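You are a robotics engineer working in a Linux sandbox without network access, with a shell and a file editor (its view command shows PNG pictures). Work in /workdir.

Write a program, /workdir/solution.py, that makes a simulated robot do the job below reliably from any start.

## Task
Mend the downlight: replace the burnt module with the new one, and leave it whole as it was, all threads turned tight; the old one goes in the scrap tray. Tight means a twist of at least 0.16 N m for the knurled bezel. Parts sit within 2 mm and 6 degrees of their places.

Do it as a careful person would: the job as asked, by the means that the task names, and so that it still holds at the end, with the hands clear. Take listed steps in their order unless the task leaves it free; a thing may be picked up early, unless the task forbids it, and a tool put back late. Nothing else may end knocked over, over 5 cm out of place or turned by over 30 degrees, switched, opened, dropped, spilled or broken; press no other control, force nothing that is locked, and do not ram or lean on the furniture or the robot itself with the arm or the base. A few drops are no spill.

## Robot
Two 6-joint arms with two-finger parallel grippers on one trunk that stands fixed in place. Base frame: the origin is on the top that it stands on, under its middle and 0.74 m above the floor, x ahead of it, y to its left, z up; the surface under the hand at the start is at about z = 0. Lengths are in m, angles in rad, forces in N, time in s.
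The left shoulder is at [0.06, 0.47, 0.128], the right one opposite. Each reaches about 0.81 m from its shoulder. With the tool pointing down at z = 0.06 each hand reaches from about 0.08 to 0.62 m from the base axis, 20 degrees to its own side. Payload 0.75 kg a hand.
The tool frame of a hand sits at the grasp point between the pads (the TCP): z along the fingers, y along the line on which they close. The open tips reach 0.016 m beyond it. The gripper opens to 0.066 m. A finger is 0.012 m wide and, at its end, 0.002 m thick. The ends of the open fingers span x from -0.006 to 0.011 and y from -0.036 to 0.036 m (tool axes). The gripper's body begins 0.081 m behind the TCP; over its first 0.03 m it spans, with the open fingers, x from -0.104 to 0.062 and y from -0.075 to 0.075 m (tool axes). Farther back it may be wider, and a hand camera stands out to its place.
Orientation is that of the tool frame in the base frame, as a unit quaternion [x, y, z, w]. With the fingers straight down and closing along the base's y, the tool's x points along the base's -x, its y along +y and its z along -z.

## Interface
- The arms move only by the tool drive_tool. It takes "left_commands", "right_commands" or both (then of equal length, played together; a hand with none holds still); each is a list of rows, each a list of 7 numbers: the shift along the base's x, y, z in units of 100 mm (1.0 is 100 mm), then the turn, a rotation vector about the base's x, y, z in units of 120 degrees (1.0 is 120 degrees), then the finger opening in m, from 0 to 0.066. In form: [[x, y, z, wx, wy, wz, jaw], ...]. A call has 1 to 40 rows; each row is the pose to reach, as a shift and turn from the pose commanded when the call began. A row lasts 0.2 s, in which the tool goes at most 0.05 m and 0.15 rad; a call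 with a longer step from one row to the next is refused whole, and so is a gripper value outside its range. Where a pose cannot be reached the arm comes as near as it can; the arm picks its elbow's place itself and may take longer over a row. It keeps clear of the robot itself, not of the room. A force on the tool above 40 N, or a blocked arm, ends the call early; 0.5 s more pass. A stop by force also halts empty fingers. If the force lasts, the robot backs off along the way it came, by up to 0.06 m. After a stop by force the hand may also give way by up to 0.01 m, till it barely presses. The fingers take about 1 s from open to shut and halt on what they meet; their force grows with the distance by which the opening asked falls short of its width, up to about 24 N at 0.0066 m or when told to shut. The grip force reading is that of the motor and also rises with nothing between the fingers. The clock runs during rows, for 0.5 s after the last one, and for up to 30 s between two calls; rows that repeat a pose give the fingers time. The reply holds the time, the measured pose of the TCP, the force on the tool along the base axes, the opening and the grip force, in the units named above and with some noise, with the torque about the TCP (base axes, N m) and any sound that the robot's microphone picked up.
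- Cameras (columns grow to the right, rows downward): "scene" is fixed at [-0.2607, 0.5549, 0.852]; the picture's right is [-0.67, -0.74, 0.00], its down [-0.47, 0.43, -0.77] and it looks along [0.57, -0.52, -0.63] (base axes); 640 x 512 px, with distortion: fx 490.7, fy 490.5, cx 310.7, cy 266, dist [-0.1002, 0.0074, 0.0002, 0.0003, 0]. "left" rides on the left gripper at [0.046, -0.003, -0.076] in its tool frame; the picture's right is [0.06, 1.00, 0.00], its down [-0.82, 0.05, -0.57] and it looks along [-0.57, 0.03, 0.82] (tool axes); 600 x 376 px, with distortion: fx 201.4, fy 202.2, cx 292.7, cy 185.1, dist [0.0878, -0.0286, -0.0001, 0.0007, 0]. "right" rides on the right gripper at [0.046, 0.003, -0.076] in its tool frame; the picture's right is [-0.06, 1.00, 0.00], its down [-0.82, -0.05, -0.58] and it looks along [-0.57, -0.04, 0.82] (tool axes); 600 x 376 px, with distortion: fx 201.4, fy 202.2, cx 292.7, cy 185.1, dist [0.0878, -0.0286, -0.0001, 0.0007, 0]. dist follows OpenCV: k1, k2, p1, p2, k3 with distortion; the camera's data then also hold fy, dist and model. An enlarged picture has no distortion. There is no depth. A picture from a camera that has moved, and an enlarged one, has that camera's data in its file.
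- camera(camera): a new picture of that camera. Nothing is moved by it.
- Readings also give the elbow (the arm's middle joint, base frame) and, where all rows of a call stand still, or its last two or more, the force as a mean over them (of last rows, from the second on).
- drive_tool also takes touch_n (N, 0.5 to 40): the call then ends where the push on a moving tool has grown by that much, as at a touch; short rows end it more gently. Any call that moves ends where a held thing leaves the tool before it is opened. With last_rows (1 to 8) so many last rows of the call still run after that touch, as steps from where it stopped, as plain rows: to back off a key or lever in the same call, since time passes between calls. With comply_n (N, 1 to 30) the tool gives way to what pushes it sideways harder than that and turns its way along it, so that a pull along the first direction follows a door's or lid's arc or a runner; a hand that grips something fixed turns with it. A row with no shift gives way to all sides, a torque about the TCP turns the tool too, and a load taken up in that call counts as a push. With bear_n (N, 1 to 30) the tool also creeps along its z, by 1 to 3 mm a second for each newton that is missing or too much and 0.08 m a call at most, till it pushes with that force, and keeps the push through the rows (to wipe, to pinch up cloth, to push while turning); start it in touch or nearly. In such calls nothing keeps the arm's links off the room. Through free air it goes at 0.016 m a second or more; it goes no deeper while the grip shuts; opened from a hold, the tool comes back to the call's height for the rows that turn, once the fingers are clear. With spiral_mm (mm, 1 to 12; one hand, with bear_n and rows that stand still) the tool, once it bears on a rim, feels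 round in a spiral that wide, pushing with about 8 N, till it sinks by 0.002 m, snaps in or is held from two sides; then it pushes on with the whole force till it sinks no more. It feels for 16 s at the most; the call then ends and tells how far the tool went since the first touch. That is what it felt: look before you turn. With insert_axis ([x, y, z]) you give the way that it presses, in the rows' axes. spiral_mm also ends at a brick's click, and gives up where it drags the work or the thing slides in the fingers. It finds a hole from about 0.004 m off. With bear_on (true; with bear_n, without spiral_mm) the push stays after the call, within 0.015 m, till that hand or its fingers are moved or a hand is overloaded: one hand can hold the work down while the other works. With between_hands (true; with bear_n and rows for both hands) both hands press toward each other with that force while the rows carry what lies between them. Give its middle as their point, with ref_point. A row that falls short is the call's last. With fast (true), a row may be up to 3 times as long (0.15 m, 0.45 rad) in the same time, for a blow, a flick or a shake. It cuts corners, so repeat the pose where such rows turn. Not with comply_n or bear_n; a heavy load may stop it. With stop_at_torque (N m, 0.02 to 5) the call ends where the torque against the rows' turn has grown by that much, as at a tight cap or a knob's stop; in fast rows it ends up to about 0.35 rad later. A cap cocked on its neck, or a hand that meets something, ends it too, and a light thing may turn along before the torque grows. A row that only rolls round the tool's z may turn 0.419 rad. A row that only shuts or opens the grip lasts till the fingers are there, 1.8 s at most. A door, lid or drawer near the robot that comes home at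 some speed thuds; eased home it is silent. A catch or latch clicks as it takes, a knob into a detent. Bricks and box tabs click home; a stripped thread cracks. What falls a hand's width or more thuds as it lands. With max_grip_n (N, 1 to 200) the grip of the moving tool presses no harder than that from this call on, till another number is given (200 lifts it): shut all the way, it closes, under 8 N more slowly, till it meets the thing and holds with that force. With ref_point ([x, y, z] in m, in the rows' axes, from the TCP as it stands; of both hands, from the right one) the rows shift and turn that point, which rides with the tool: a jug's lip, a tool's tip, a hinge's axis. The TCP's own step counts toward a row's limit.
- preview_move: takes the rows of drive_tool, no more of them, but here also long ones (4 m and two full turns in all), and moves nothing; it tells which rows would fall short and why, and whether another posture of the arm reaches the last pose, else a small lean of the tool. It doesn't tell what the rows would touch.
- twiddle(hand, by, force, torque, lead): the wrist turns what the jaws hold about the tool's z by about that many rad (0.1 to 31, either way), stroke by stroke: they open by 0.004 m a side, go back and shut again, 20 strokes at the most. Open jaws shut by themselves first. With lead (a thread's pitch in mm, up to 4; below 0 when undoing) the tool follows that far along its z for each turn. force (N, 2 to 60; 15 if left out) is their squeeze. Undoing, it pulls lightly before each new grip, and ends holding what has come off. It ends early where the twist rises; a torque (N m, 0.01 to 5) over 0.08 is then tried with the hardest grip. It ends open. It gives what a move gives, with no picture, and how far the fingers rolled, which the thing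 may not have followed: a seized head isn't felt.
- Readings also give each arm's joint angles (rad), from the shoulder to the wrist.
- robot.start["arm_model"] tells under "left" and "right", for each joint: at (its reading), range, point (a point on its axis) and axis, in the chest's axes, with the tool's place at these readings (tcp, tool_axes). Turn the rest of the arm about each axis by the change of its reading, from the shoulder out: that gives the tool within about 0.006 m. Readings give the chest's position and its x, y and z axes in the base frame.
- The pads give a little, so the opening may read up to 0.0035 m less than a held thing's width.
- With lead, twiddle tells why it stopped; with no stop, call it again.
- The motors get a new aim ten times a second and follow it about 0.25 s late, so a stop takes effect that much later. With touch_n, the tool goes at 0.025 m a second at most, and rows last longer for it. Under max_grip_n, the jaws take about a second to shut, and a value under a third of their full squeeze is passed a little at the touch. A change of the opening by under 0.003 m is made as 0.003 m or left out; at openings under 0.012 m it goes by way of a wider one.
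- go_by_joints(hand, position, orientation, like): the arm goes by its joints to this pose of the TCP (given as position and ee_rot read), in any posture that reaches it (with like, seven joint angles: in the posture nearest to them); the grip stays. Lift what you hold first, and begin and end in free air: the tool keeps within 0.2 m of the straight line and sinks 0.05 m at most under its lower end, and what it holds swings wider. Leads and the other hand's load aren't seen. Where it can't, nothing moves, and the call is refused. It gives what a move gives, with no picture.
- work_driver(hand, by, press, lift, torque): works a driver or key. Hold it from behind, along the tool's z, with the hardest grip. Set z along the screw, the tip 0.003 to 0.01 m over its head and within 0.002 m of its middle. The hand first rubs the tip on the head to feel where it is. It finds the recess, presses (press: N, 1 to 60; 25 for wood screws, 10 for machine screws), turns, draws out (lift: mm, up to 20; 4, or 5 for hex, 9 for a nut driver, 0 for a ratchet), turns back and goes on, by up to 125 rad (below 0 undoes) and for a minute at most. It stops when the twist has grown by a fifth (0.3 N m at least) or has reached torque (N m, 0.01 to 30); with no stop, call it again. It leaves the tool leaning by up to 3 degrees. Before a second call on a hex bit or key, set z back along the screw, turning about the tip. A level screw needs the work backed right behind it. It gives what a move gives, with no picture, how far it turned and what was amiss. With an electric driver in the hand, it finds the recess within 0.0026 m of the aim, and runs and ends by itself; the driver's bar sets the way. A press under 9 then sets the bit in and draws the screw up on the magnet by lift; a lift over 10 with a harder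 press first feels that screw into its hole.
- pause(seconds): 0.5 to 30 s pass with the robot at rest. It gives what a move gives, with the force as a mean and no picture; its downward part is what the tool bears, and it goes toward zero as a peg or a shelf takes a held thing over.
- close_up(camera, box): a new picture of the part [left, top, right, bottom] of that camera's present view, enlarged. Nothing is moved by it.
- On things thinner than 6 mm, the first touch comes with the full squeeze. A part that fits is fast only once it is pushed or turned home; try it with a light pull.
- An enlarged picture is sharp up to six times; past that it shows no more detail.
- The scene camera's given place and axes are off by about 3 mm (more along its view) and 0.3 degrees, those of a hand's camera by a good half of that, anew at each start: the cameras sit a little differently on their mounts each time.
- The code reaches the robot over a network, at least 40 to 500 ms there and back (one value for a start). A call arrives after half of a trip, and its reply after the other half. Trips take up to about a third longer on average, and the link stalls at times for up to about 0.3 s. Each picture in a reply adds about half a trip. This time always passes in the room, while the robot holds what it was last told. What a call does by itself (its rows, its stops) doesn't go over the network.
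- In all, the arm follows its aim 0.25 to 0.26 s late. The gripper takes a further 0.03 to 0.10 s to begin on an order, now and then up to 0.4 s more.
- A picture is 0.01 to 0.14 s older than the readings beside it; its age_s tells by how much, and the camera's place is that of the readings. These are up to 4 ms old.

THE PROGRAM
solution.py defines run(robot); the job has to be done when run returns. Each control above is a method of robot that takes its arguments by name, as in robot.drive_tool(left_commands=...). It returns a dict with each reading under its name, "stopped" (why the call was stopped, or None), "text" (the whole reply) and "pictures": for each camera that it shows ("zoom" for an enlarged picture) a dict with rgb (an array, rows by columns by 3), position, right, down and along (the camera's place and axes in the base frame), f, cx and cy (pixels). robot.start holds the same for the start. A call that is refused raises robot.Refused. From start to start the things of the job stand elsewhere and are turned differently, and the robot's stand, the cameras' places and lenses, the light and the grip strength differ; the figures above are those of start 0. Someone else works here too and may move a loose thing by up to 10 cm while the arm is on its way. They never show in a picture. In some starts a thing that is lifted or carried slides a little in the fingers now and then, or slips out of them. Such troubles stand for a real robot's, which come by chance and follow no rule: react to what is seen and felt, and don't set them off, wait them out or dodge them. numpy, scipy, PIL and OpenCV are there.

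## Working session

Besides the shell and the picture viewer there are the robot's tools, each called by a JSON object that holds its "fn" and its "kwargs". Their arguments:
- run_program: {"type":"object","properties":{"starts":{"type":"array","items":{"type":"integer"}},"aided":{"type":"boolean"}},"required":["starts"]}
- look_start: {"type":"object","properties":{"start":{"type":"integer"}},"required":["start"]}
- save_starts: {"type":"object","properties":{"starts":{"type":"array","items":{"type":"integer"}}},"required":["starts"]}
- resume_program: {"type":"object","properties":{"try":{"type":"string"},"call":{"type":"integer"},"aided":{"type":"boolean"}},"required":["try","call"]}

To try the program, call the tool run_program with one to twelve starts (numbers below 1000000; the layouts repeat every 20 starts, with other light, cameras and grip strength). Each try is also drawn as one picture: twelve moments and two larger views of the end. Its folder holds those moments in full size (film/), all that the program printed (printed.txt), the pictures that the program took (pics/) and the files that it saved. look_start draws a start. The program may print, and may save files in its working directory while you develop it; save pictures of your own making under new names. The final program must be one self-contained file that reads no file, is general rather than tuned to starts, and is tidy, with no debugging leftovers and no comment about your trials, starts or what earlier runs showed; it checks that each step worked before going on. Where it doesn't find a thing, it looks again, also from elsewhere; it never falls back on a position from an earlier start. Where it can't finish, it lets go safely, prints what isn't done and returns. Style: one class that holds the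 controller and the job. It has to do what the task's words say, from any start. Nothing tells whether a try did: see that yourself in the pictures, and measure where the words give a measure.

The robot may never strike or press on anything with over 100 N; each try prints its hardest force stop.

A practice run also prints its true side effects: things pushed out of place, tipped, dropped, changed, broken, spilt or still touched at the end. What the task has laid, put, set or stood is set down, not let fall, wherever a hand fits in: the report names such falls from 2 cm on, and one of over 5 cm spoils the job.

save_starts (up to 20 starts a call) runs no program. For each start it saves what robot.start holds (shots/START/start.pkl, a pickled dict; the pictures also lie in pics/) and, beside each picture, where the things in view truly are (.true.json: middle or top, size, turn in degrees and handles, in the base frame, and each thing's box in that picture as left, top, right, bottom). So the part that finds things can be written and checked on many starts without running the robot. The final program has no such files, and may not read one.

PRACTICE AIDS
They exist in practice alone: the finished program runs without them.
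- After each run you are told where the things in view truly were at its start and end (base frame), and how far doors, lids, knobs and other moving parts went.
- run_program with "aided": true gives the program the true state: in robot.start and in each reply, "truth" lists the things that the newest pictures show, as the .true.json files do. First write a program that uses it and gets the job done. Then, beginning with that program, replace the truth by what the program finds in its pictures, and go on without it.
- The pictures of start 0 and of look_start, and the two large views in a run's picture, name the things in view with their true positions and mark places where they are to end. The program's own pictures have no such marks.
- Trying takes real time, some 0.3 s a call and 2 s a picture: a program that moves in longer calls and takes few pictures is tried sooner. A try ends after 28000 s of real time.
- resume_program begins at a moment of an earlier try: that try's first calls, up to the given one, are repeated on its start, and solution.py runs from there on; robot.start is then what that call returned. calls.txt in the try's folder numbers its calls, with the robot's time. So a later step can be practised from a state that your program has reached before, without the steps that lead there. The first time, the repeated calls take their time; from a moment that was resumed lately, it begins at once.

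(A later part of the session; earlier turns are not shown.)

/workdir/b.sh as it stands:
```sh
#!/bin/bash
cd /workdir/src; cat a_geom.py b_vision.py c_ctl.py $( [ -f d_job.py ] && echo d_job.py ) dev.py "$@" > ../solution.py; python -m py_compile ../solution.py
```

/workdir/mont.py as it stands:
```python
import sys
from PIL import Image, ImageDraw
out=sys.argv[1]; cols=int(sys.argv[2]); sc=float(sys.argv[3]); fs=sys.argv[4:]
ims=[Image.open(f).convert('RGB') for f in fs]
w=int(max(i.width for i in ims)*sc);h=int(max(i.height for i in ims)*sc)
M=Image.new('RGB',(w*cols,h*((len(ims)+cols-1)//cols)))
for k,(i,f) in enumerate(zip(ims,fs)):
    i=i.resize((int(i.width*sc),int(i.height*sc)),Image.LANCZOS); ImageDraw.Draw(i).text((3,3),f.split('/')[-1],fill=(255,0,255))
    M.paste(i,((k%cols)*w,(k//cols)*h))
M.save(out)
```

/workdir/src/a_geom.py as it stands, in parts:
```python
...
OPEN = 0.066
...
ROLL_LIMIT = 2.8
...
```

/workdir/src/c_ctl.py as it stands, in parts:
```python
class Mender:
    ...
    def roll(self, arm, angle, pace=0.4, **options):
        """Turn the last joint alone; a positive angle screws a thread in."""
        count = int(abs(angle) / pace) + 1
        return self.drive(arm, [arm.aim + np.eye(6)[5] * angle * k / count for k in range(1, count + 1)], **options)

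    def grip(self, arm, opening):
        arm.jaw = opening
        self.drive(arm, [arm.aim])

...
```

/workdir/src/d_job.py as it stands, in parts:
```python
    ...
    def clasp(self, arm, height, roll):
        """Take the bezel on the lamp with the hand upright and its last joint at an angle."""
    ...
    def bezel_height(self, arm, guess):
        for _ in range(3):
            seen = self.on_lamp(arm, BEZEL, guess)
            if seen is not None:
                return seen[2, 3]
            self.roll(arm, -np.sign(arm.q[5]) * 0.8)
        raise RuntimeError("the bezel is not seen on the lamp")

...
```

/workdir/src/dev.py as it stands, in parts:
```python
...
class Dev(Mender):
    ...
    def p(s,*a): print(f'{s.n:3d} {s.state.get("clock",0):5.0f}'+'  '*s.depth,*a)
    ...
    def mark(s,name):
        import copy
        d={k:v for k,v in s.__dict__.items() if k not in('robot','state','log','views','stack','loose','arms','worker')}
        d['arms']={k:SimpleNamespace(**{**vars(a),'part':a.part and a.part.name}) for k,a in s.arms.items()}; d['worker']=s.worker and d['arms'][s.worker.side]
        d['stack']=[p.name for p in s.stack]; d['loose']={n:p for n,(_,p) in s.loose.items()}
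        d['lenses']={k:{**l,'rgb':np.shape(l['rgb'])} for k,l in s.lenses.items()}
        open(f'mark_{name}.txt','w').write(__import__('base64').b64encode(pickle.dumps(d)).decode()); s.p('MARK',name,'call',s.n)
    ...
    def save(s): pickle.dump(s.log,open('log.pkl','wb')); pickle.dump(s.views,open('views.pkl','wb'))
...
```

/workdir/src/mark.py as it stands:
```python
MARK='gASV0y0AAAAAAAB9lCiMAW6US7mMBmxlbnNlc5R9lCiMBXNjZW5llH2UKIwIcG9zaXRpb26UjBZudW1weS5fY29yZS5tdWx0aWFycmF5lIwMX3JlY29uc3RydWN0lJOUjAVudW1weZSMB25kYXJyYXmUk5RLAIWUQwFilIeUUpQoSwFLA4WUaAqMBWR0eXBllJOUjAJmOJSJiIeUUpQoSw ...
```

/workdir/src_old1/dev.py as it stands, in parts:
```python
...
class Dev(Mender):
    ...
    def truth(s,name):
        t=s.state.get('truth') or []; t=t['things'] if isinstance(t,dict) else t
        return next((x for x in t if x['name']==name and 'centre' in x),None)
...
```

```bash
cd /workdir; cat > src/x5.py <<'E'
def run(robot):
    s=Dev(robot,MARK)
    try:
        a=s.worker; h=.0535
        for k in range(6):
            s.clasp(a,h,-ROLL_LIMIT)
            left=(h-.0485)/.0016*2*np.pi
            if left<6.5:
                s.mark('last')
                s.roll(a,max(.1,left-1.5),.2)
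                while a.q[5]<2.8:
                    s.roll(a,.06)
                    if abs(s.state['right_ft_torque'][2])>1.2: break
                s.grip(a,OPEN); s.roll(a,-a.q[5]); h=s.bezel_height(a,.0485); s.p(s.truth('knurled bezel'))
                if h<.0487: break
                continue
            for i in range(4): s.roll(a,1.4,.2)
            s.grip(a,OPEN); s.roll(a,-2.8); h=s.bezel_height(a,h-.001); s.p(s.truth('knurled bezel'))
    finally: s.save()
E
echo "MARK='$(cat runs/021_start0/mark_s5.txt)'" > src/mark.py; ./b.sh mark.py x5.py; python mont.py mine/m.png 3 1 runs/021_start0/pics/19[0-9]_*.png; ls runs/021_start0/pics | head -100 | tr '\n' ' '
```

```text
000_left.json 000_left.png 000_right.json 000_right.png 000_scene.json 000_scene.png 001_scene.json 001_scene.png 002_zoom.json 002_zoom.png 004_scene.json 004_scene.png 005_scene.json 005_scene.png 007_zoom.json 007_zoom.png 009_zoom.json 009_zoom.png 012_zoom.json 012_zoom.png 015_zoom.json 015_zoom.png 017_zoom.json 017_zoom.png 020_zoom.json 020_zoom.png 022_zoom.json 022_zoom.png 042_zoom.json 042_zoom.png 053_zoom.json 053_zoom.png 064_zoom.json 064_zoom.png 078_zoom.json 078_zoom.png 087_zoom.json 087_zoom.png 113_scene.json 113_scene.png 117_zoom.json 117_zoom.png 132_zoom.json 132_zoom.png 144_scene.json 144_scene.png 148_zoom.json 148_zoom.png 161_zoom.json 161_zoom.png 172_scene.json 172_scene.png 176_zoom.json 176_zoom.png 204_zoom.json 204_zoom.png 211_zoom.json 211_zoom.png 215_zoom.json 215_zoom.png 216_left.json 216_left.png 219_zoom.json 219_zoom.png 220_left.json 220_left.png 221_scene.json 221_scene.png 223_zoom.json 223_zoom.png 237_zoom.json 237_zoom.png 242_zoom.json 242_zoom.png 249_zoom.json 249_zoom.png 252_zoom.json 252_zoom.png 277_zoom.json 277_zoom.png 279_zoom.json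 279_zoom.png 292_zoom.json 292_zoom.png 296_zoom.json 296_zoom.png 312_zoom.json 312_zoom.png 314_zoom.json 314_zoom.png 329_zoom.json 329_zoom.png 333_zoom.json 333_zoom.png 365_zoom.json 365_zoom.png Traceback (most recent call last):
  File "/workdir/mont.py", line 4, in <module>
    ims=[Image.open(f).convert('RGB') for f in fs]
         ~~~~~~~~~~^^^
    fp = builtins.open(filename, "rb")
FileNotFoundError: [Errno 2] No such file or directory: 'runs/021_start0/pics/19[0-9]_*.png'
```

{"fn": "resume_program", "kwargs": {"try": "021_start0", "call": 330, "aided": true}}

```text
start 0: the program crashed; ended at 364 s after 17 calls; force stops 0; side effects: none; picture: runs/022_start0/film.png
truly, at the start (base frame, m): new module middle [0.236, -0.304, 0.008], turned 68.0 degrees; frosted lens middle [0.367, -0.15, 0.091], turned -90.0 degrees; knurled bezel middle [0.367, -0.15, 0.074], turned -90.0 degrees; scrap tray top [0.357, 0.135, 0.004], turned -87.0 degrees; leaflet middle [0.551, -0.249, 0.133], turned -87.0 degrees; screw holder middle [0.267, 0.71, 0.008], turned -90.0 degrees; scrap tray middle [0.357, 0.135, 0.018], turned -87.0 degrees
truly, at the end (base frame, m): frosted lens middle [0.367, -0.15, 0.091], turned -89.0 degrees; knurled bezel middle [0.367, -0.15, 0.078], turned 147.0 degrees; burnt module middle [0.369, 0.122, 0.012], turned -61.0 degrees; scrap tray top [0.357, 0.135, 0.004], turned -87.0 degrees; leaflet middle [0.551, -0.249, 0.133], turned -87.0 degrees; scrap tray middle [0.357, 0.135, 0.018], turned -87.0 degrees; screw holder middle [0.267, 0.71, 0.008], turned -90.0 degrees
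8
332   344   travel err [-1.3 -0.1 -0.9] r [ -1.2  -0.  119.6] tilt [0.6 0.4] q6 -0.00 F [-3.4, -2.4, -1.0] M [-0.02, -0.01, -0.03] w 0.0655
333   346   roll -2.80 r [  0.6   0.2 119. ] tilt [0.4 0.4] q6 -2.80 F [-1.5, -0.2, -0.8] M [-0.03, 0.03, 0.0] w 0.0655
334   347   travel err [-0.2 -0.5  0.6] r [ -0.2  -0.5 111.1] tilt [ 0.  -0.1] q6 -2.80 F [0.2, 1.0, 0.7] M [-0.01, -0.01, -0.02] w 0.0655
334   347   CREEP right [ 368.75 -153.13   80.5 ]
335   348     .  -7.0 r [ -0.1  -0.4 103.5] tilt [ 0.  -0.1] q6 -2.80 F [1.2, 0.8, 1.3] M [-0.01, 0.04, -0.01] w 0.0655
336   349     .  -7.0 r [ 0.9  0.3 96.5] tilt [ 0.  -0.2] q6 -2.80 F [0.7, 0.1, 1.4] M [-0.05, 0.03, 0.02] w 0.0655
337   350     .  -7.0 r [-0.  -0.1 89.6] tilt [ 0.  -0.2] q6 -2.80 F [0.3, 0.8, 2.3] M [0.01, 0.02, 0.02] w 0.0655
338   350     .  -7.0 r [ 0.1 -0.1 82.6] tilt [ 0.  -0.1] q6 -2.80 F [1.0, 0.1, 1.9] M [-0.01, 0.02, 0.06] w 0.0655
339   351     .  -2.1 r [ 0.3  0.3 80. ] tilt [ 0.  -0.1] q6 -2.80 F [0.8, 0.2, 1.4] M [-0.04, 0.05, -0.01] w 0.0655
339   351   SETTLE right [ 368.75 -153.13   80.5 ]
340   353   grip r [-0.1  0.6 79.6] tilt [-0. -0.] q6 -2.80 F [0.2, -0.1, 5.8] M [-0.01, 0.11, -0.05] w 0.0554
341   355 roll 1.40 r [-0.  -0.2 79.5] tilt [-0.  -0.2] q6 -1.42 F [1.5, 0.0, 3.2] M [-0.22, 0.3, 0.08] w 0.0554
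342   357 roll 1.40 r [-0.8 -0.2 79.1] tilt [-0.2 -0.3] q6 -0.01 F [1.9, -0.5, 6.3] M [0.16, 0.18, 0.08] w 0.0554
343   359 roll 1.40 r [-1.1  0.4 78.8] tilt [-0.2 -0.1] q6 1.39 F [1.7, -0.2, -0.7] M [0.14, -0.01, 0.14] w 0.0554
344   361 roll 1.40 r [-0.6  1.  78.3] tilt [-0.1  0.1] q6 2.79 F [4.3, 3.2, 4.2] M [0.06, 0.23, 0.08] w 0.0554
345   362 grip r [-1.8 -0.7 76.5] tilt [-0.3 -0.2] q6 2.79 F [1.7, 1.0, 0.4] M [0.03, 0.01, 0.05] w 0.066
346   364 roll -2.80 r [-3.2 -0.8 76.1] tilt [-0.6 -0.4] q6 0.01 F [-1.2, 0.0, 0.3] M [0.03, -0.06, -0.03] w 0.066
347   364 inspect bezel share 0.75 n 179 at [-0.31 -0.31 51.87] tilt [0.27 0.13] yaw 89.9 d [-0.31 -0.31 -0.63]
Traceback (most recent call last):
  File "solution.py", line 1140, in run
    s.grip(a,OPEN); s.roll(a,-2.8); h=s.bezel_height(a,h-.001); s.p(s.truth('knurled bezel'))
                                                                    ^^^^^^^
AttributeError: 'Dev' object has no attribute 'truth'
```

```bash
cd /workdir; cut -c1-175 runs/022_start0/printed.txt | grep -v "CREEP\|SETTLE\| \. "
```

```text
331   343 CLASP right 0.0535 -2.8
332   344   travel err [-1.3 -0.1 -0.9] r [ -1.2  -0.  119.6] tilt [0.6 0.4] q6 -0.00 F [-3.4, -2.4, -1.0] M [-0.02, -0.01, -0.03] w 0.0655
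333   346   roll -2.80 r [  0.6   0.2 119. ] tilt [0.4 0.4] q6 -2.80 F [-1.5, -0.2, -0.8] M [-0.03, 0.03, 0.0] w 0.0655
334   347   travel err [-0.2 -0.5  0.6] r [ -0.2  -0.5 111.1] tilt [ 0.  -0.1] q6 -2.80 F [0.2, 1.0, 0.7] M [-0.01, -0.01, -0.02] w 0.0655
340   353   grip r [-0.1  0.6 79.6] tilt [-0. -0.] q6 -2.80 F [0.2, -0.1, 5.8] M [-0.01, 0.11, -0.05] w 0.0554
341   355 roll 1.40 r [-0.  -0.2 79.5] tilt [-0.  -0.2] q6 -1.42 F [1.5, 0.0, 3.2] M [-0.22, 0.3, 0.08] w 0.0554
342   357 roll 1.40 r [-0.8 -0.2 79.1] tilt [-0.2 -0.3] q6 -0.01 F [1.9, -0.5, 6.3] M [0.16, 0.18, 0.08] w 0.0554
343   359 roll 1.40 r [-1.1  0.4 78.8] tilt [-0.2 -0.1] q6 1.39 F [1.7, -0.2, -0.7] M [0.14, -0.01, 0.14] w 0.0554
344   361 roll 1.40 r [-0.6  1.  78.3] tilt [-0.1  0.1] q6 2.79 F [4.3, 3.2, 4.2] M [0.06, 0.23, 0.08] w 0.0554
345   362 grip r [-1.8 -0.7 76.5] tilt [-0.3 -0.2] q6 2.79 F [1.7, 1.0, 0.4] M [0.03, 0.01, 0.05] w 0.066
346   364 roll -2.80 r [-3.2 -0.8 76.1] tilt [-0.6 -0.4] q6 0.01 F [-1.2, 0.0, 0.3] M [0.03, -0.06, -0.03] w 0.066
347   364 inspect bezel share 0.75 n 179 at [-0.31 -0.31 51.87] tilt [0.27 0.13] yaw 89.9 d [-0.31 -0.31 -0.63]
Traceback (most recent call last):
  File "solution.py", line 1140, in run
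    s.grip(a,OPEN); s.roll(a,-2.8); h=s.bezel_height(a,h-.001); s.p(s.truth('knurled bezel'))
                                                                    ^^^^^^^
AttributeError: 'Dev' object has no attribute 'truth'
```

```bash
cd /workdir; ls; ls src; wc -l src/*.py; cat b.sh; cat src/a_geom.py
```

```text
__pycache__
an1.py
an2.py
an20.py
an21.py
an22.py
an23.py
an24.py
an25.py
an26.py
an3.py
an4.py
an5.py
an6.py
an7.py
an8.py
b.sh
ba.py
ba1.py
ba2.py
const0.py
ctl.py
ctl2.py
ctl3.py
e1.py
e10.py
e11.py
e2.py
e3.py
e4.py
e5.py
e6.py
e7.py
e8.py
e9.py
explib.py
head.py
kin.py
lib.py
mine
mont.py
pics
runs
shots
solution.py
src
src_old1
start0
t1.py
t2.py
t3.py
vis.py
a_geom.py
b_vision.py
c_ctl.py
d_job.py
dev.py
mark.py
x1.py
x2.py
x3.py
x4.py
x5.py
  140 src/a_geom.py
  344 src/b_vision.py
  301 src/c_ctl.py
  282 src/d_job.py
   54 src/dev.py
    1 src/mark.py
   21 src/x1.py
   28 src/x2.py
   26 src/x3.py
    8 src/x4.py
   19 src/x5.py
 1224 total
#!/bin/bash
cd /workdir/src; cat a_geom.py b_vision.py c_ctl.py $( [ -f d_job.py ] && echo d_job.py ) dev.py "$@" > ../solution.py; python -m py_compile ../solution.py
"""Mend a downlight: swap its burnt module for the new one and screw it together again."""
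from functools import partial
from types import SimpleNamespace

import cv2
import numpy as np
from numpy.linalg import inv, norm
from scipy.spatial.transform import Rotation

UP = np.array([0.0, 0.0, 1.0])
DOWN = np.diag([-1.0, 1.0, -1.0, 1.0])
OPEN = 0.066
PADS = np.array([0.0, 0.0, 0.012])  # the place in the tool's frame where parts are held
LEAN = 0.25
REACH = 0.575  # level, from the shoulder
JOINTS = [0, 1, 3, 4, 5, 6]
PLAY = np.array([5.5, 10.0, 8.5, 2.0, 2.5, 7.0]) / 1e3  # how far each joint trails its aim
ROLL_LIMIT = 2.8
TIGHT_HEIGHT = 0.0485  # of the bezel's foot

# Spread of the arm's errors: joint offsets, give under gravity, camera mount, foot of the arm.
ARM_ERRORS = np.r_[[0.035] * 6, 0, 0.02, 0.01, 0, 0.01, 0, [0.002] * 3, [0.004] * 3, 0.008, 0.008, 0.004]


# ---------------------------------------------------------------- geometry

def frame(shift=(0, 0, 0), turn=(0, 0, 0)):
    pose = np.eye(4)
    pose[:3, :3] = cv2.Rodrigues(np.array(turn, float))[0]
    pose[:3, 3] = shift
    return pose


def pose_of(position, axes):
    return frame(position, Rotation.from_matrix(np.array(axes, float).T).as_rotvec())


def turn_of(pose):
    return Rotation.from_matrix(pose[:3, :3]).as_rotvec()


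def twist_of(pose):
    return np.r_[pose[:3, 3], turn_of(pose)]


def place(pose, points):
    return np.asarray(points, float) @ pose[:3, :3].T + pose[:3, 3]


def shifted(pose, by):
    return frame(by) @ pose


def unit(v):
    return v / (norm(v, axis=-1, keepdims=True) + 1e-12)


def wrap(angle, period=2 * np.pi):
    return (angle + period / 2) % period - period / 2


def yaw_of(pose):
    return np.arctan2(pose[1, 0], pose[0, 0])


def heading_of(tool):
    """The way a hand faces: at right angles to the line on which it closes."""
    return np.arctan2(-tool[0, 1], tool[1, 1])


def tilt_of(pose):
    return np.arccos(np.clip(pose[2, 2], -1, 1))


def swing(a, b):
    """The shortest turn that takes direction a to direction b."""
    axis = np.cross(a, b)
    return unit(axis) * np.arctan2(norm(axis), a @ b)


def tool_pose(point, heading, lean=0.0):
    """Fingers down with their pads at a point, their tips leaning forward."""
    return frame(point, UP * heading) @ DOWN @ frame(turn=(0, -lean, 0)) @ frame(-PADS)


def apart(a, b):
    """The level distance between points."""
    return norm((a - b)[..., :2], axis=-1)


def ramp(x, low, high):
    return np.clip((x - low) / (high - low), 0, 1)


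# ---------------------------------------------------------------- kinematics

def forward(arm, q):
    """Tool pose and Jacobian at the joint angles q."""
    pose, axes, points = np.eye(4), [], []
    for axis, point, angle in zip(arm.axes, arm.points, q - arm.zero):
        axes.append(pose[:3, :3] @ axis)
        points.append(place(pose, point))
        link = frame(turn=axis * angle)
        link[:3, 3] = point - link[:3, :3] @ point
        pose = pose @ link
    pose = pose @ arm.tool
    axes = np.array(axes)
    return pose, np.vstack([np.cross(axes, pose[:3, 3] - points).T, axes.T])


def inverse(arm, goal, q):
    """Joint angles near q for a tool pose, or as close to it as the arm gets."""
    q = np.array(q, float)
    for _ in range(25):
        pose, jac = forward(arm, q)
        error = np.r_[goal[:3, 3] - pose[:3, 3], turn_of(goal @ inv(pose))]
        if np.abs(error).max() < 1e-5:
            break
        step = np.linalg.solve(jac.T @ jac + 1e-5 * np.eye(6), jac.T @ error)
        q += step * min(1, 0.4 / np.abs(step).max())
        q[2] = max(q[2], 0.3)
    return q


def short_steps(arm, start, end):
    """The step between two sets of joint angles, cut into pieces that fit into a row."""
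    step = twist_of(inv(forward(arm, start)[0]) @ forward(arm, end)[0])
    turn_limit = 0.41 if np.array_equal(start[:5], end[:5]) else 0.14
    return np.linspace(start, end, int(max(norm(step[:3]) / 0.046, norm(step[3:]) / turn_limit)) + 2)[1:]


def true_tool(arm, q, errors):
    """Where the tool really is when the joints read q."""
    lever = forward(arm, q)[1][2]
    return shifted(forward(arm, q + errors[:6] + errors[6:12] * lever)[0], errors[18:])


def true_camera(arm, q, errors):
    return true_tool(arm, q, errors) @ frame(errors[12:15], errors[15:18]) @ arm.mount
```

```bash
cd /workdir; cat src/b_vision.py
```

```text
# ---------------------------------------------------------------- pictures

BENCH = np.array([92.0, 134.0, 108.0])  # pictures are balanced so that the bench has this colour


def camera_pose(picture):
    return pose_of(picture["position"], [picture["right"], picture["down"], picture["along"]])


def project(lens, points):
    """Pixels of points given in the camera's frame."""
    depth = np.maximum(points[..., 2], 1e-3)
    x, y = points[..., 0] / depth, points[..., 1] / depth
    if lens.get("dist") is not None:
        r2 = np.minimum(x * x + y * y, 2.5)
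        bend = 1 + lens["dist"][0] * r2 + lens["dist"][1] * r2 * r2
        x, y = x * bend, y * bend
    return np.stack([lens["f"] * x + lens["cx"], lens.get("fy", lens["f"]) * y + lens["cy"]], -1)


def make_view(picture, pose):
    """A colour-balanced picture with a soft mask for each colour that matters."""
    image = cv2.GaussianBlur(np.asarray(picture["rgb"], np.float32), (0, 0), 0.7)
    r, g, b = cv2.split(image)
    bench = (g > 1.2 * r) & (g > 1.1 * b) & (g > 50)
    if bench.mean() > 0.01:
        image *= (BENCH / np.median(image[bench], axis=0)).astype(np.float32)
    r, g, b = cv2.split(image)
    light = (r + g + b) / 3
    scale = light + 15
    green = ramp((g - np.maximum(r, b)) / scale, 0.06, 0.14) * ramp(light, 35, 50)
    blue = ramp((b - np.maximum(r, g)) / scale, 0.15, 0.35) * ramp(b, 40, 60)
    yellow = ramp((np.minimum(r, g) - b) / scale, 0.42, 0.6)
    red = ramp((r - g) / scale, 0.4, 0.7)
    brown = ramp((r - b) / scale, 0.18, 0.3) * (1 - yellow) * (1 - red)
    grey = (1 - green) * (1 - blue) * (1 - yellow) * (1 - red) * (1 - brown)
    masks = dict(green=green, blue=blue, yellow=yellow, red=red, brown=brown, any=np.ones_like(light),
                 dim=ramp(light, 85, 65) * (1 - blue) * (1 - brown) * (1 - red),
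                 dark=grey * ramp(light, 75, 55), pale=grey * ramp(light, 55, 75))
    return SimpleNamespace(lens=picture, pose=pose, image=image, light=light, masks=masks)


def mask(view, colours):
    if colours not in view.masks:
        view.masks[colours] = np.minimum(1, sum(view.masks[name] for name in colours.split()))
    return view.masks[colours]


def sample(image, pixels):
    flat = pixels.reshape(len(pixels), -1, 2).astype(np.float32)
    values = cv2.remap(image, flat[..., 0], flat[..., 1], cv2.INTER_LINEAR, borderMode=cv2.BORDER_CONSTANT)
    return values.reshape(pixels.shape[:-1] + image.shape[2:])


# ---------------------------------------------------------------- outlines
# An outline is a list of edges (points, outward directions, colours inside, colours outside)
# in the thing's own frame, as seen from an eye at some place in that frame.

NEAR, FAR = (0.15, 2), (-2, 0)
SHADES = {"lighter": 1, "darker": -1}


def rim(eye, radius, z, side=(-2, 2), centre=(0, 0), count=90):
    """A level circle; side limits it by the cosine of the angle towards the eye."""
    angle = np.arange(count) * 2 * np.pi / count
    out = np.c_[np.cos(angle), np.sin(angle), 0 * angle]
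    points = out * radius + [*centre, z]
    facing = (unit((eye - points)[:, :2]) * out[:, :2]).sum(1)
    keep = (facing > side[0]) & (facing < side[1])
    return points[keep], np.cross(UP, out[keep]), out[keep]


def flanks(eye, radius, low, high):
    """The two sides of an upright cylinder."""
    z = np.arange(low + 0.001, high, 0.0015)
    spread = np.arccos(min(1, radius / norm(eye[:2])))
    angle = np.repeat(np.arctan2(eye[1], eye[0]) + np.array([-spread, spread]), len(z))
    out = np.c_[np.cos(angle), np.sin(angle), 0 * angle]
    return out * radius + np.outer(np.tile(z, 2), UP), np.tile(UP, (len(out), 1)), out


def stretch(start, end, out):
    count = int(norm(np.subtract(end, start)) / 0.002)
    points = np.linspace(start, end, count + 1)[1:-1]
    return points, np.tile(unit(np.subtract(end, start)), (len(points), 1)), np.tile(out, (len(points), 1))


def join(edges):
    return tuple(np.concatenate(part) for part in zip(*edges))


def block(eye, low, high, rounding):
    """The silhouette of a box with rounded edges."""
    corners, edges = np.array([np.add(low, rounding), np.subtract(high, rounding)]), []
    for axis in range(3):
        a, b = (axis + 1) % 3, (axis + 2) % 3
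        for i, j in np.ndindex(2, 2):
            ends, out = corners.copy(), np.zeros(3)
            ends[:, a], ends[:, b], out[a], out[b] = corners[i, a], corners[j, b], 2 * i - 1, 2 * j - 1
            faces = out * (eye - ends[0]) > rounding
            if faces[a] != faces[b]:
                across = unit(np.cross(ends[1] - ends[0], eye - ends[0]))
                across *= np.sign(across @ out)
                edges.append(stretch(*(ends + rounding * across), across))
    return join(edges)


def behind_cylinder(points, eye, radius, low, high):
    ray = eye - points + 1e-12
    span = np.sort(np.c_[low - points[:, 2], high - points[:, 2]] / ray[:, 2:], 1).clip(0, 1)
    nearest = -(points[:, :2] * ray[:, :2]).sum(1) / (ray[:, :2] ** 2).sum(1)
    nearest = np.clip(nearest, span[:, 0], span[:, 1])
    return (span[:, 1] > span[:, 0]) & (norm(points[:, :2] + nearest[:, None] * ray[:, :2], axis=1) < radius)


def behind_box(points, eye, low, high):
    ray = eye - points + 1e-12
    a, b = (low - points) / ray, (high - points) / ray
    return np.maximum(np.minimum(a, b).max(1), 0) < np.minimum(np.maximum(a, b).min(1), 1)


def without(edge, hidden):
    return tuple(part[~hidden] for part in edge)


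def jig_outline(eye):
    """The plate and the two blue blocks that hold the lamp."""
    blocks = [np.array([(-0.0221, a, 0.0063), (0.0221, b, 0.03105)]) for a, b in ((0.027, 0.0502), (-0.0502, -0.027))]
    corners = np.array([(1, 1, 1), (-1, 1, 1), (-1, -1, 1), (1, -1, 1)]) * (0.045, 0.07, 0.0085)
    plate = join([stretch(a, b, unit((a + b) * (1, 1, 0))) for a, b in zip(corners, np.roll(corners, 1, 0))])
    for low, high in blocks:
        plate = without(plate, behind_box(plate[0], eye, low - 0.002, high + 0.002))
    jaws = join([block(eye, low, high, 0.00225) for low, high in blocks])
    jaws = without(jaws, jaws[0][:, 2] < 0.0115)
    return [(without(edge, behind_cylinder(edge[0], eye, 0.031, 0, 0.105)), inside, outside)
            for edge, inside, outside in ((plate, "pale", "green"), (jaws, "blue", "pale green"))]


def bezel_outline(eye):
    return [(rim(eye, 0.02857, 0.05045, FAR), "dim", "lighter"),
            (flanks(eye, 0.0288, 0.001, 0.049), "dim", "lighter"),
            (rim(eye, 0.0287, 0.0, NEAR), "dim", "lighter"),
            (rim(eye, 0.01903, 0.05155), "any", "any")]


def lens_outline(eye):
    """The lens on its reflector, which mirrors whatever is round it."""
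    return [(rim(eye, 0.0225, 0.0248, (-0.6, 0)), "pale", "green dark blue"),
            (rim(eye, 0.0213, 0.026, (-2, -0.8)), "pale", "green dark blue"),
            (rim(eye, 0.0225, 0.018, NEAR), "any", "darker"),
            (rim(eye, 0.0225, 0.0248, NEAR), "any", "any"),
            (rim(eye, 0.0225, 0.0, NEAR), "any", "any"),
            (rim(eye, 0.01636, 0.026), "any", "lighter"),
            (rim(eye, 0.01485, 0.026), "any", "darker")]


def module_outline(eye, body, emitter, surround):
    return [(rim(eye, 0.0205, 0.011, FAR), body, surround),
            (rim(eye, 0.0085, 0.015), emitter, body),
            (rim(eye, 0.0205, 0.011, NEAR), "any", "darker"),
            (rim(eye, 0.0205, 0.0, NEAR), "any", "any"),
            (flanks(eye, 0.0205, 0, 0.011), "any", "any")]


def burnt_outline(eye):
    return module_outline(eye, "brown", "dark pale", "green dark blue pale red")


def new_outline(eye):
    dots = join([rim(eye, 0.00184, 0.0111, centre=(x, 0), count=16) for x in (-0.016, 0.016)])
    return module_outline(eye, "pale", "yellow", "green dark blue") + [(dots, "yellow brown", "pale")]


def lamp_outline(eye):
    """The jig with the closed lamp in it."""
    lift = UP * TIGHT_HEIGHT
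    return jig_outline(eye) + [((edge[0] + lift, *edge[1:]), a, b) for edge, a, b in bezel_outline(eye - lift)[:2]]


# ---------------------------------------------------------------- the things of the job
# Swatches are the colours that a thing shows at points of its own frame, whose origin is at its foot.

def ring(radius, z, count=16):
    return rim(UP, radius, z, count=count)[0]


def patch(xs, ys, z):
    """A grid of points, mirrored into all four quarters."""
    return np.array([(a * x, b * y, z) for x in xs for y in ys for a in (-1, 1) for b in (-1, 1)])


def border(x, y, z):
    return np.vstack([patch([x], np.linspace(0.1, 0.9, 3) * y, z), patch(np.linspace(0.1, 0.9, 3) * x, [y], z)])


LAMP = SimpleNamespace(name="lamp", radius=0.05, turns=12, sure=0.3, swatches=[
    ("blue", patch([0.005, 0.017], [0.034, 0.044], 0.031)), ("dim", ring(0.024, 0.1)), ("pale", ring(0.008, 0.097)),
    ("pale dark blue", border(0.038, 0.063, 0.008)), ("green", border(0.058, 0.083, 0))])
TRAY = SimpleNamespace(name="scrap tray", radius=0.08, height=0.035, turns=12, sure=0.3, swatches=[
    ("red", border(0.044, 0.059, 0.004)), ("red dark brown", border(0.055, 0.07, 0.035)),
    ("red dark brown", border(0.05, 0.065, 0.025)), ("green pale dark blue", border(0.066, 0.081, 0.035))])

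# hold: height of the finger pads on a part; entry and seat: heights of its foot as it meets the lamp and at home.
BEZEL = SimpleNamespace(
    name="bezel", radius=0.0287, height=0.0515, hold=0.027, entry=0.097, seat=0.053, turns=1, sure=0.5,
    outline=bezel_outline,
    swatches=[("dim", ring(0.024, 0.0515)), ("dim", ring(0.024, 0.008)), ("green", ring(0.046, 0.026)),
              ("green", ring(0.055, 0.026))])
LENS = SimpleNamespace(
    name="lens with its reflector", radius=0.0225, height=0.026, hold=0.01, entry=0.0755, seat=0.071, turns=1,
    sure=0.55, outline=lens_outline,
    swatches=[("pale", ring(0.004, 0.026)), ("pale", ring(0.018, 0.026)), ("green", ring(0.029, 0.023)),
              ("green", ring(0.033, 0.023))])
BURNT = SimpleNamespace(
    name="burnt module", radius=0.0205, height=0.015, hold=0.0085, entry=0.068, seat=0.06, turns=1, sure=0.4,
    outline=burnt_outline,
    swatches=[("brown", ring(0.016, 0.011)), ("dark pale", ring(0.004, 0.015)), ("green red", ring(0.032, 0.008))])
NEW = SimpleNamespace(
    name="new module", radius=0.0205, height=0.015, hold=0.0085, entry=0.068, seat=0.06, turns=1, sure=0.45,
    outline=new_outline,
    swatches=[("yellow brown", ring(0.004, 0.015)), ("pale", ring(0.016, 0.011)), ("green", ring(0.032, 0.008))])


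def grid(xs, ys, step):
    return np.array([(x, y, 0) for x in np.arange(*xs, step) for y in np.arange(*ys, step)])


def coverage(view, colours, spots, points):
    """For each spot, the share of the points round it that show one of the colours."""
    pixels = project(view.lens, place(inv(view.pose), spots[:, None] + points))
    parts = np.array_split(pixels, len(spots) // 30000 + 1)
    return np.concatenate([sample(mask(view, colours), part).mean(1) for part in parts])


def search(view, thing):
    """The pose on the bench at which a thing's swatches fit a picture best, and how well they do."""
    best = 0.0, None
    spots = grid((0.0, 0.7), (-0.6, 0.6), thing.radius / 8)
    for yaw in np.arange(thing.turns) * np.pi / thing.turns:
        turn, left, score = frame(turn=UP * yaw), spots, np.ones(len(spots))
        for colours, points in thing.swatches:
            if len(left):
                score = score * coverage(view, colours, left, place(turn, points))
                left, score = left[score > 0.05], score[score > 0.05]
        if len(left) and score.max() > best[0]:
            top = score > 0.9 * score.max()
            top &= norm(left - left[score.argmax()], axis=1) < thing.radius / 2
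            best = score.max(), shifted(turn, left[top].mean(0))
    return best


# ---------------------------------------------------------------- fitting

def drawn(view, seen, edge):
    """Those points of an edge that lie in the picture, their pixels and outward directions there."""
    points, along, out = edge
    pixels = project(view.lens, place(seen, points))
    normals = unit(project(view.lens, place(seen, points + 1e-4 * along)) - pixels)[:, ::-1] * (1, -1)
    normals *= np.sign((normals * (project(view.lens, place(seen, points + 1e-4 * out)) - pixels)).sum(1))[:, None]
    keep = ((pixels > 4) & (pixels < np.array(view.light.shape[::-1]) - 5)).all(1)
    return points[keep], pixels[keep], normals[keep]


def belongs(view, inside, outside, inner, outer):
    """How well two sets of pixels show an edge's inside and outside; each is a function that picks from an image."""
    if outside in SHADES:
        return inner(mask(view, inside)) * ramp(SHADES[outside] * (outer(view.light) - inner(view.light)), 0, 8)
    return inner(mask(view, inside)) * outer(mask(view, outside))


def match_edges(view, seen, outline, reach):
    """Look along each outline point's normal for the colour change that belongs there."""
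    found = [(np.zeros((0, 3)), np.zeros((0, 2)), np.zeros((0, 2)), np.zeros(0))]
    steps = np.arange(-reach - 2, reach + 3.0)
    for edge, inside, outside in outline(inv(seen)[:3, 3]):
        points, pixels, normals = drawn(view, seen, edge)
        if not len(points) or (inside == "any" and reach > 6):
            continue
        lines = pixels[:, None] + steps[:, None] * normals[:, None]
        colour = sample(view.image, lines)
        change = norm(colour[:, 2:] - colour[:, :-2], axis=2)
        before, here, after = change[:, :-2], change[:, 1:-1], change[:, 2:]
        fits = belongs(view, inside, outside, partial(sample, pixels=lines[:, :-4]), partial(sample, pixels=lines[:, 4:]))
        weight = fits * ramp(here, 5, 16) * (here >= before) * (here >= after)
        best = np.arange(len(points)), (weight * np.sqrt(here) * np.exp(-0.5 * (steps[2:-2] / reach) ** 2)).argmax(1)
        fine = 0.5 * (before - after)[best] / np.minimum((before + after - 2 * here)[best], -1e-6)
        offset = best[1] - reach + np.clip(fine, -0.5, 0.5)
        found.append((points, pixels + offset[:, None] * normals, normals, weight[best]))
    return join(found)


def slide(view, pose, outline, reach):
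    """Shift a pose across the picture, by up to reach pixels, to where its outline fits best."""
    seen, size = inv(view.pose) @ pose, (2 * reach + 1,) * 2
    votes = np.zeros(size, np.float32)
    for edge, inside, outside in outline(inv(seen)[:3, 3]):
        if outside != "any":
            for _, pixel, normal in zip(*drawn(view, seen, edge)):
                windows = (partial(cv2.getRectSubPix, patchSize=size, center=pixel + k * normal) for k in (-3, 3))
                votes += belongs(view, inside, outside, *windows)
    row, column = np.unravel_index(cv2.GaussianBlur(votes, (0, 0), 1).argmax(), size)
    seen[:2, 3] += (np.array([column, row]) - reach) * seen[2, 3] / view.lens["f"]
    return view.pose @ seen


def fit(view, pose, outline, spread=(0.01,) * 3 + (0.1,) * 3, reaches=(12, 6, 3, 3)):
    """The pose that lays an outline on the picture's edges; spread is how well the guess is known."""
    guess, x, prior = inv(view.pose) @ pose, np.zeros(6), np.array(spread) ** -2.0

    def misfit(x):
        return ((project(view.lens, place(guess @ frame(x[:3], x[3:]), points)) - pixels) * normals).sum(1)

    for reach in reaches:
        points, pixels, normals, weight = match_edges(view, guess @ frame(x[:3], x[3:]), outline, reach)
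        for scale in np.geomspace(reach / 2, max(0.5, reach / 8), 4):
            miss = misfit(x)
            jac = np.stack([(misfit(x + 1e-6 * e) - miss) / 1e-6 for e in np.eye(6)], 1)
            trust = weight / (1 + (miss / scale) ** 2) ** 2 / max(1, scale) ** 2
            certainty = jac.T @ (trust[:, None] * jac) + np.diag(prior)
            x = x - np.linalg.solve(certainty, jac.T @ (trust * miss) + prior * x)
    good = (np.abs(misfit(x)) < 1.2) & (weight > 0.3)
    return SimpleNamespace(pose=view.pose @ guess @ frame(x[:3], x[3:]), spread=inv(certainty),
                           count=good.sum(), share=good.sum() / max(1, len(good)))



def measure(view, guesses, part, reach):
    """Fit a part's outline, starting from each guess and from reach pixels round it; None if it isn't there."""
    best = None
    for pose in guesses:
        for start in (pose, slide(view, pose, part.outline, reach)):
            found = fit(view, start, part.outline, reaches=(10, 5, 3, 3))
            if part is NEW:
                circle = ring(0.016, 0.011, 120)
                dots = coverage(view, "yellow brown", place(found.pose, circle), np.zeros((1, 3)))
                dots = sum(np.roll(dots[:60] + dots[60:], k) * (4 - abs(k)) for k in range(-3, 4))
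                turn = frame(turn=UP * wrap(dots.argmax() * np.pi / 60, np.pi))
                found = fit(view, found.pose @ turn, part.outline, reaches=(4, 3))
            if best is None or found.count > best.count:
                best = found
            if best.share > 0.8 and best.count > 150:
                return best
    return best if best.share > 0.5 and best.count > 100 else None
```

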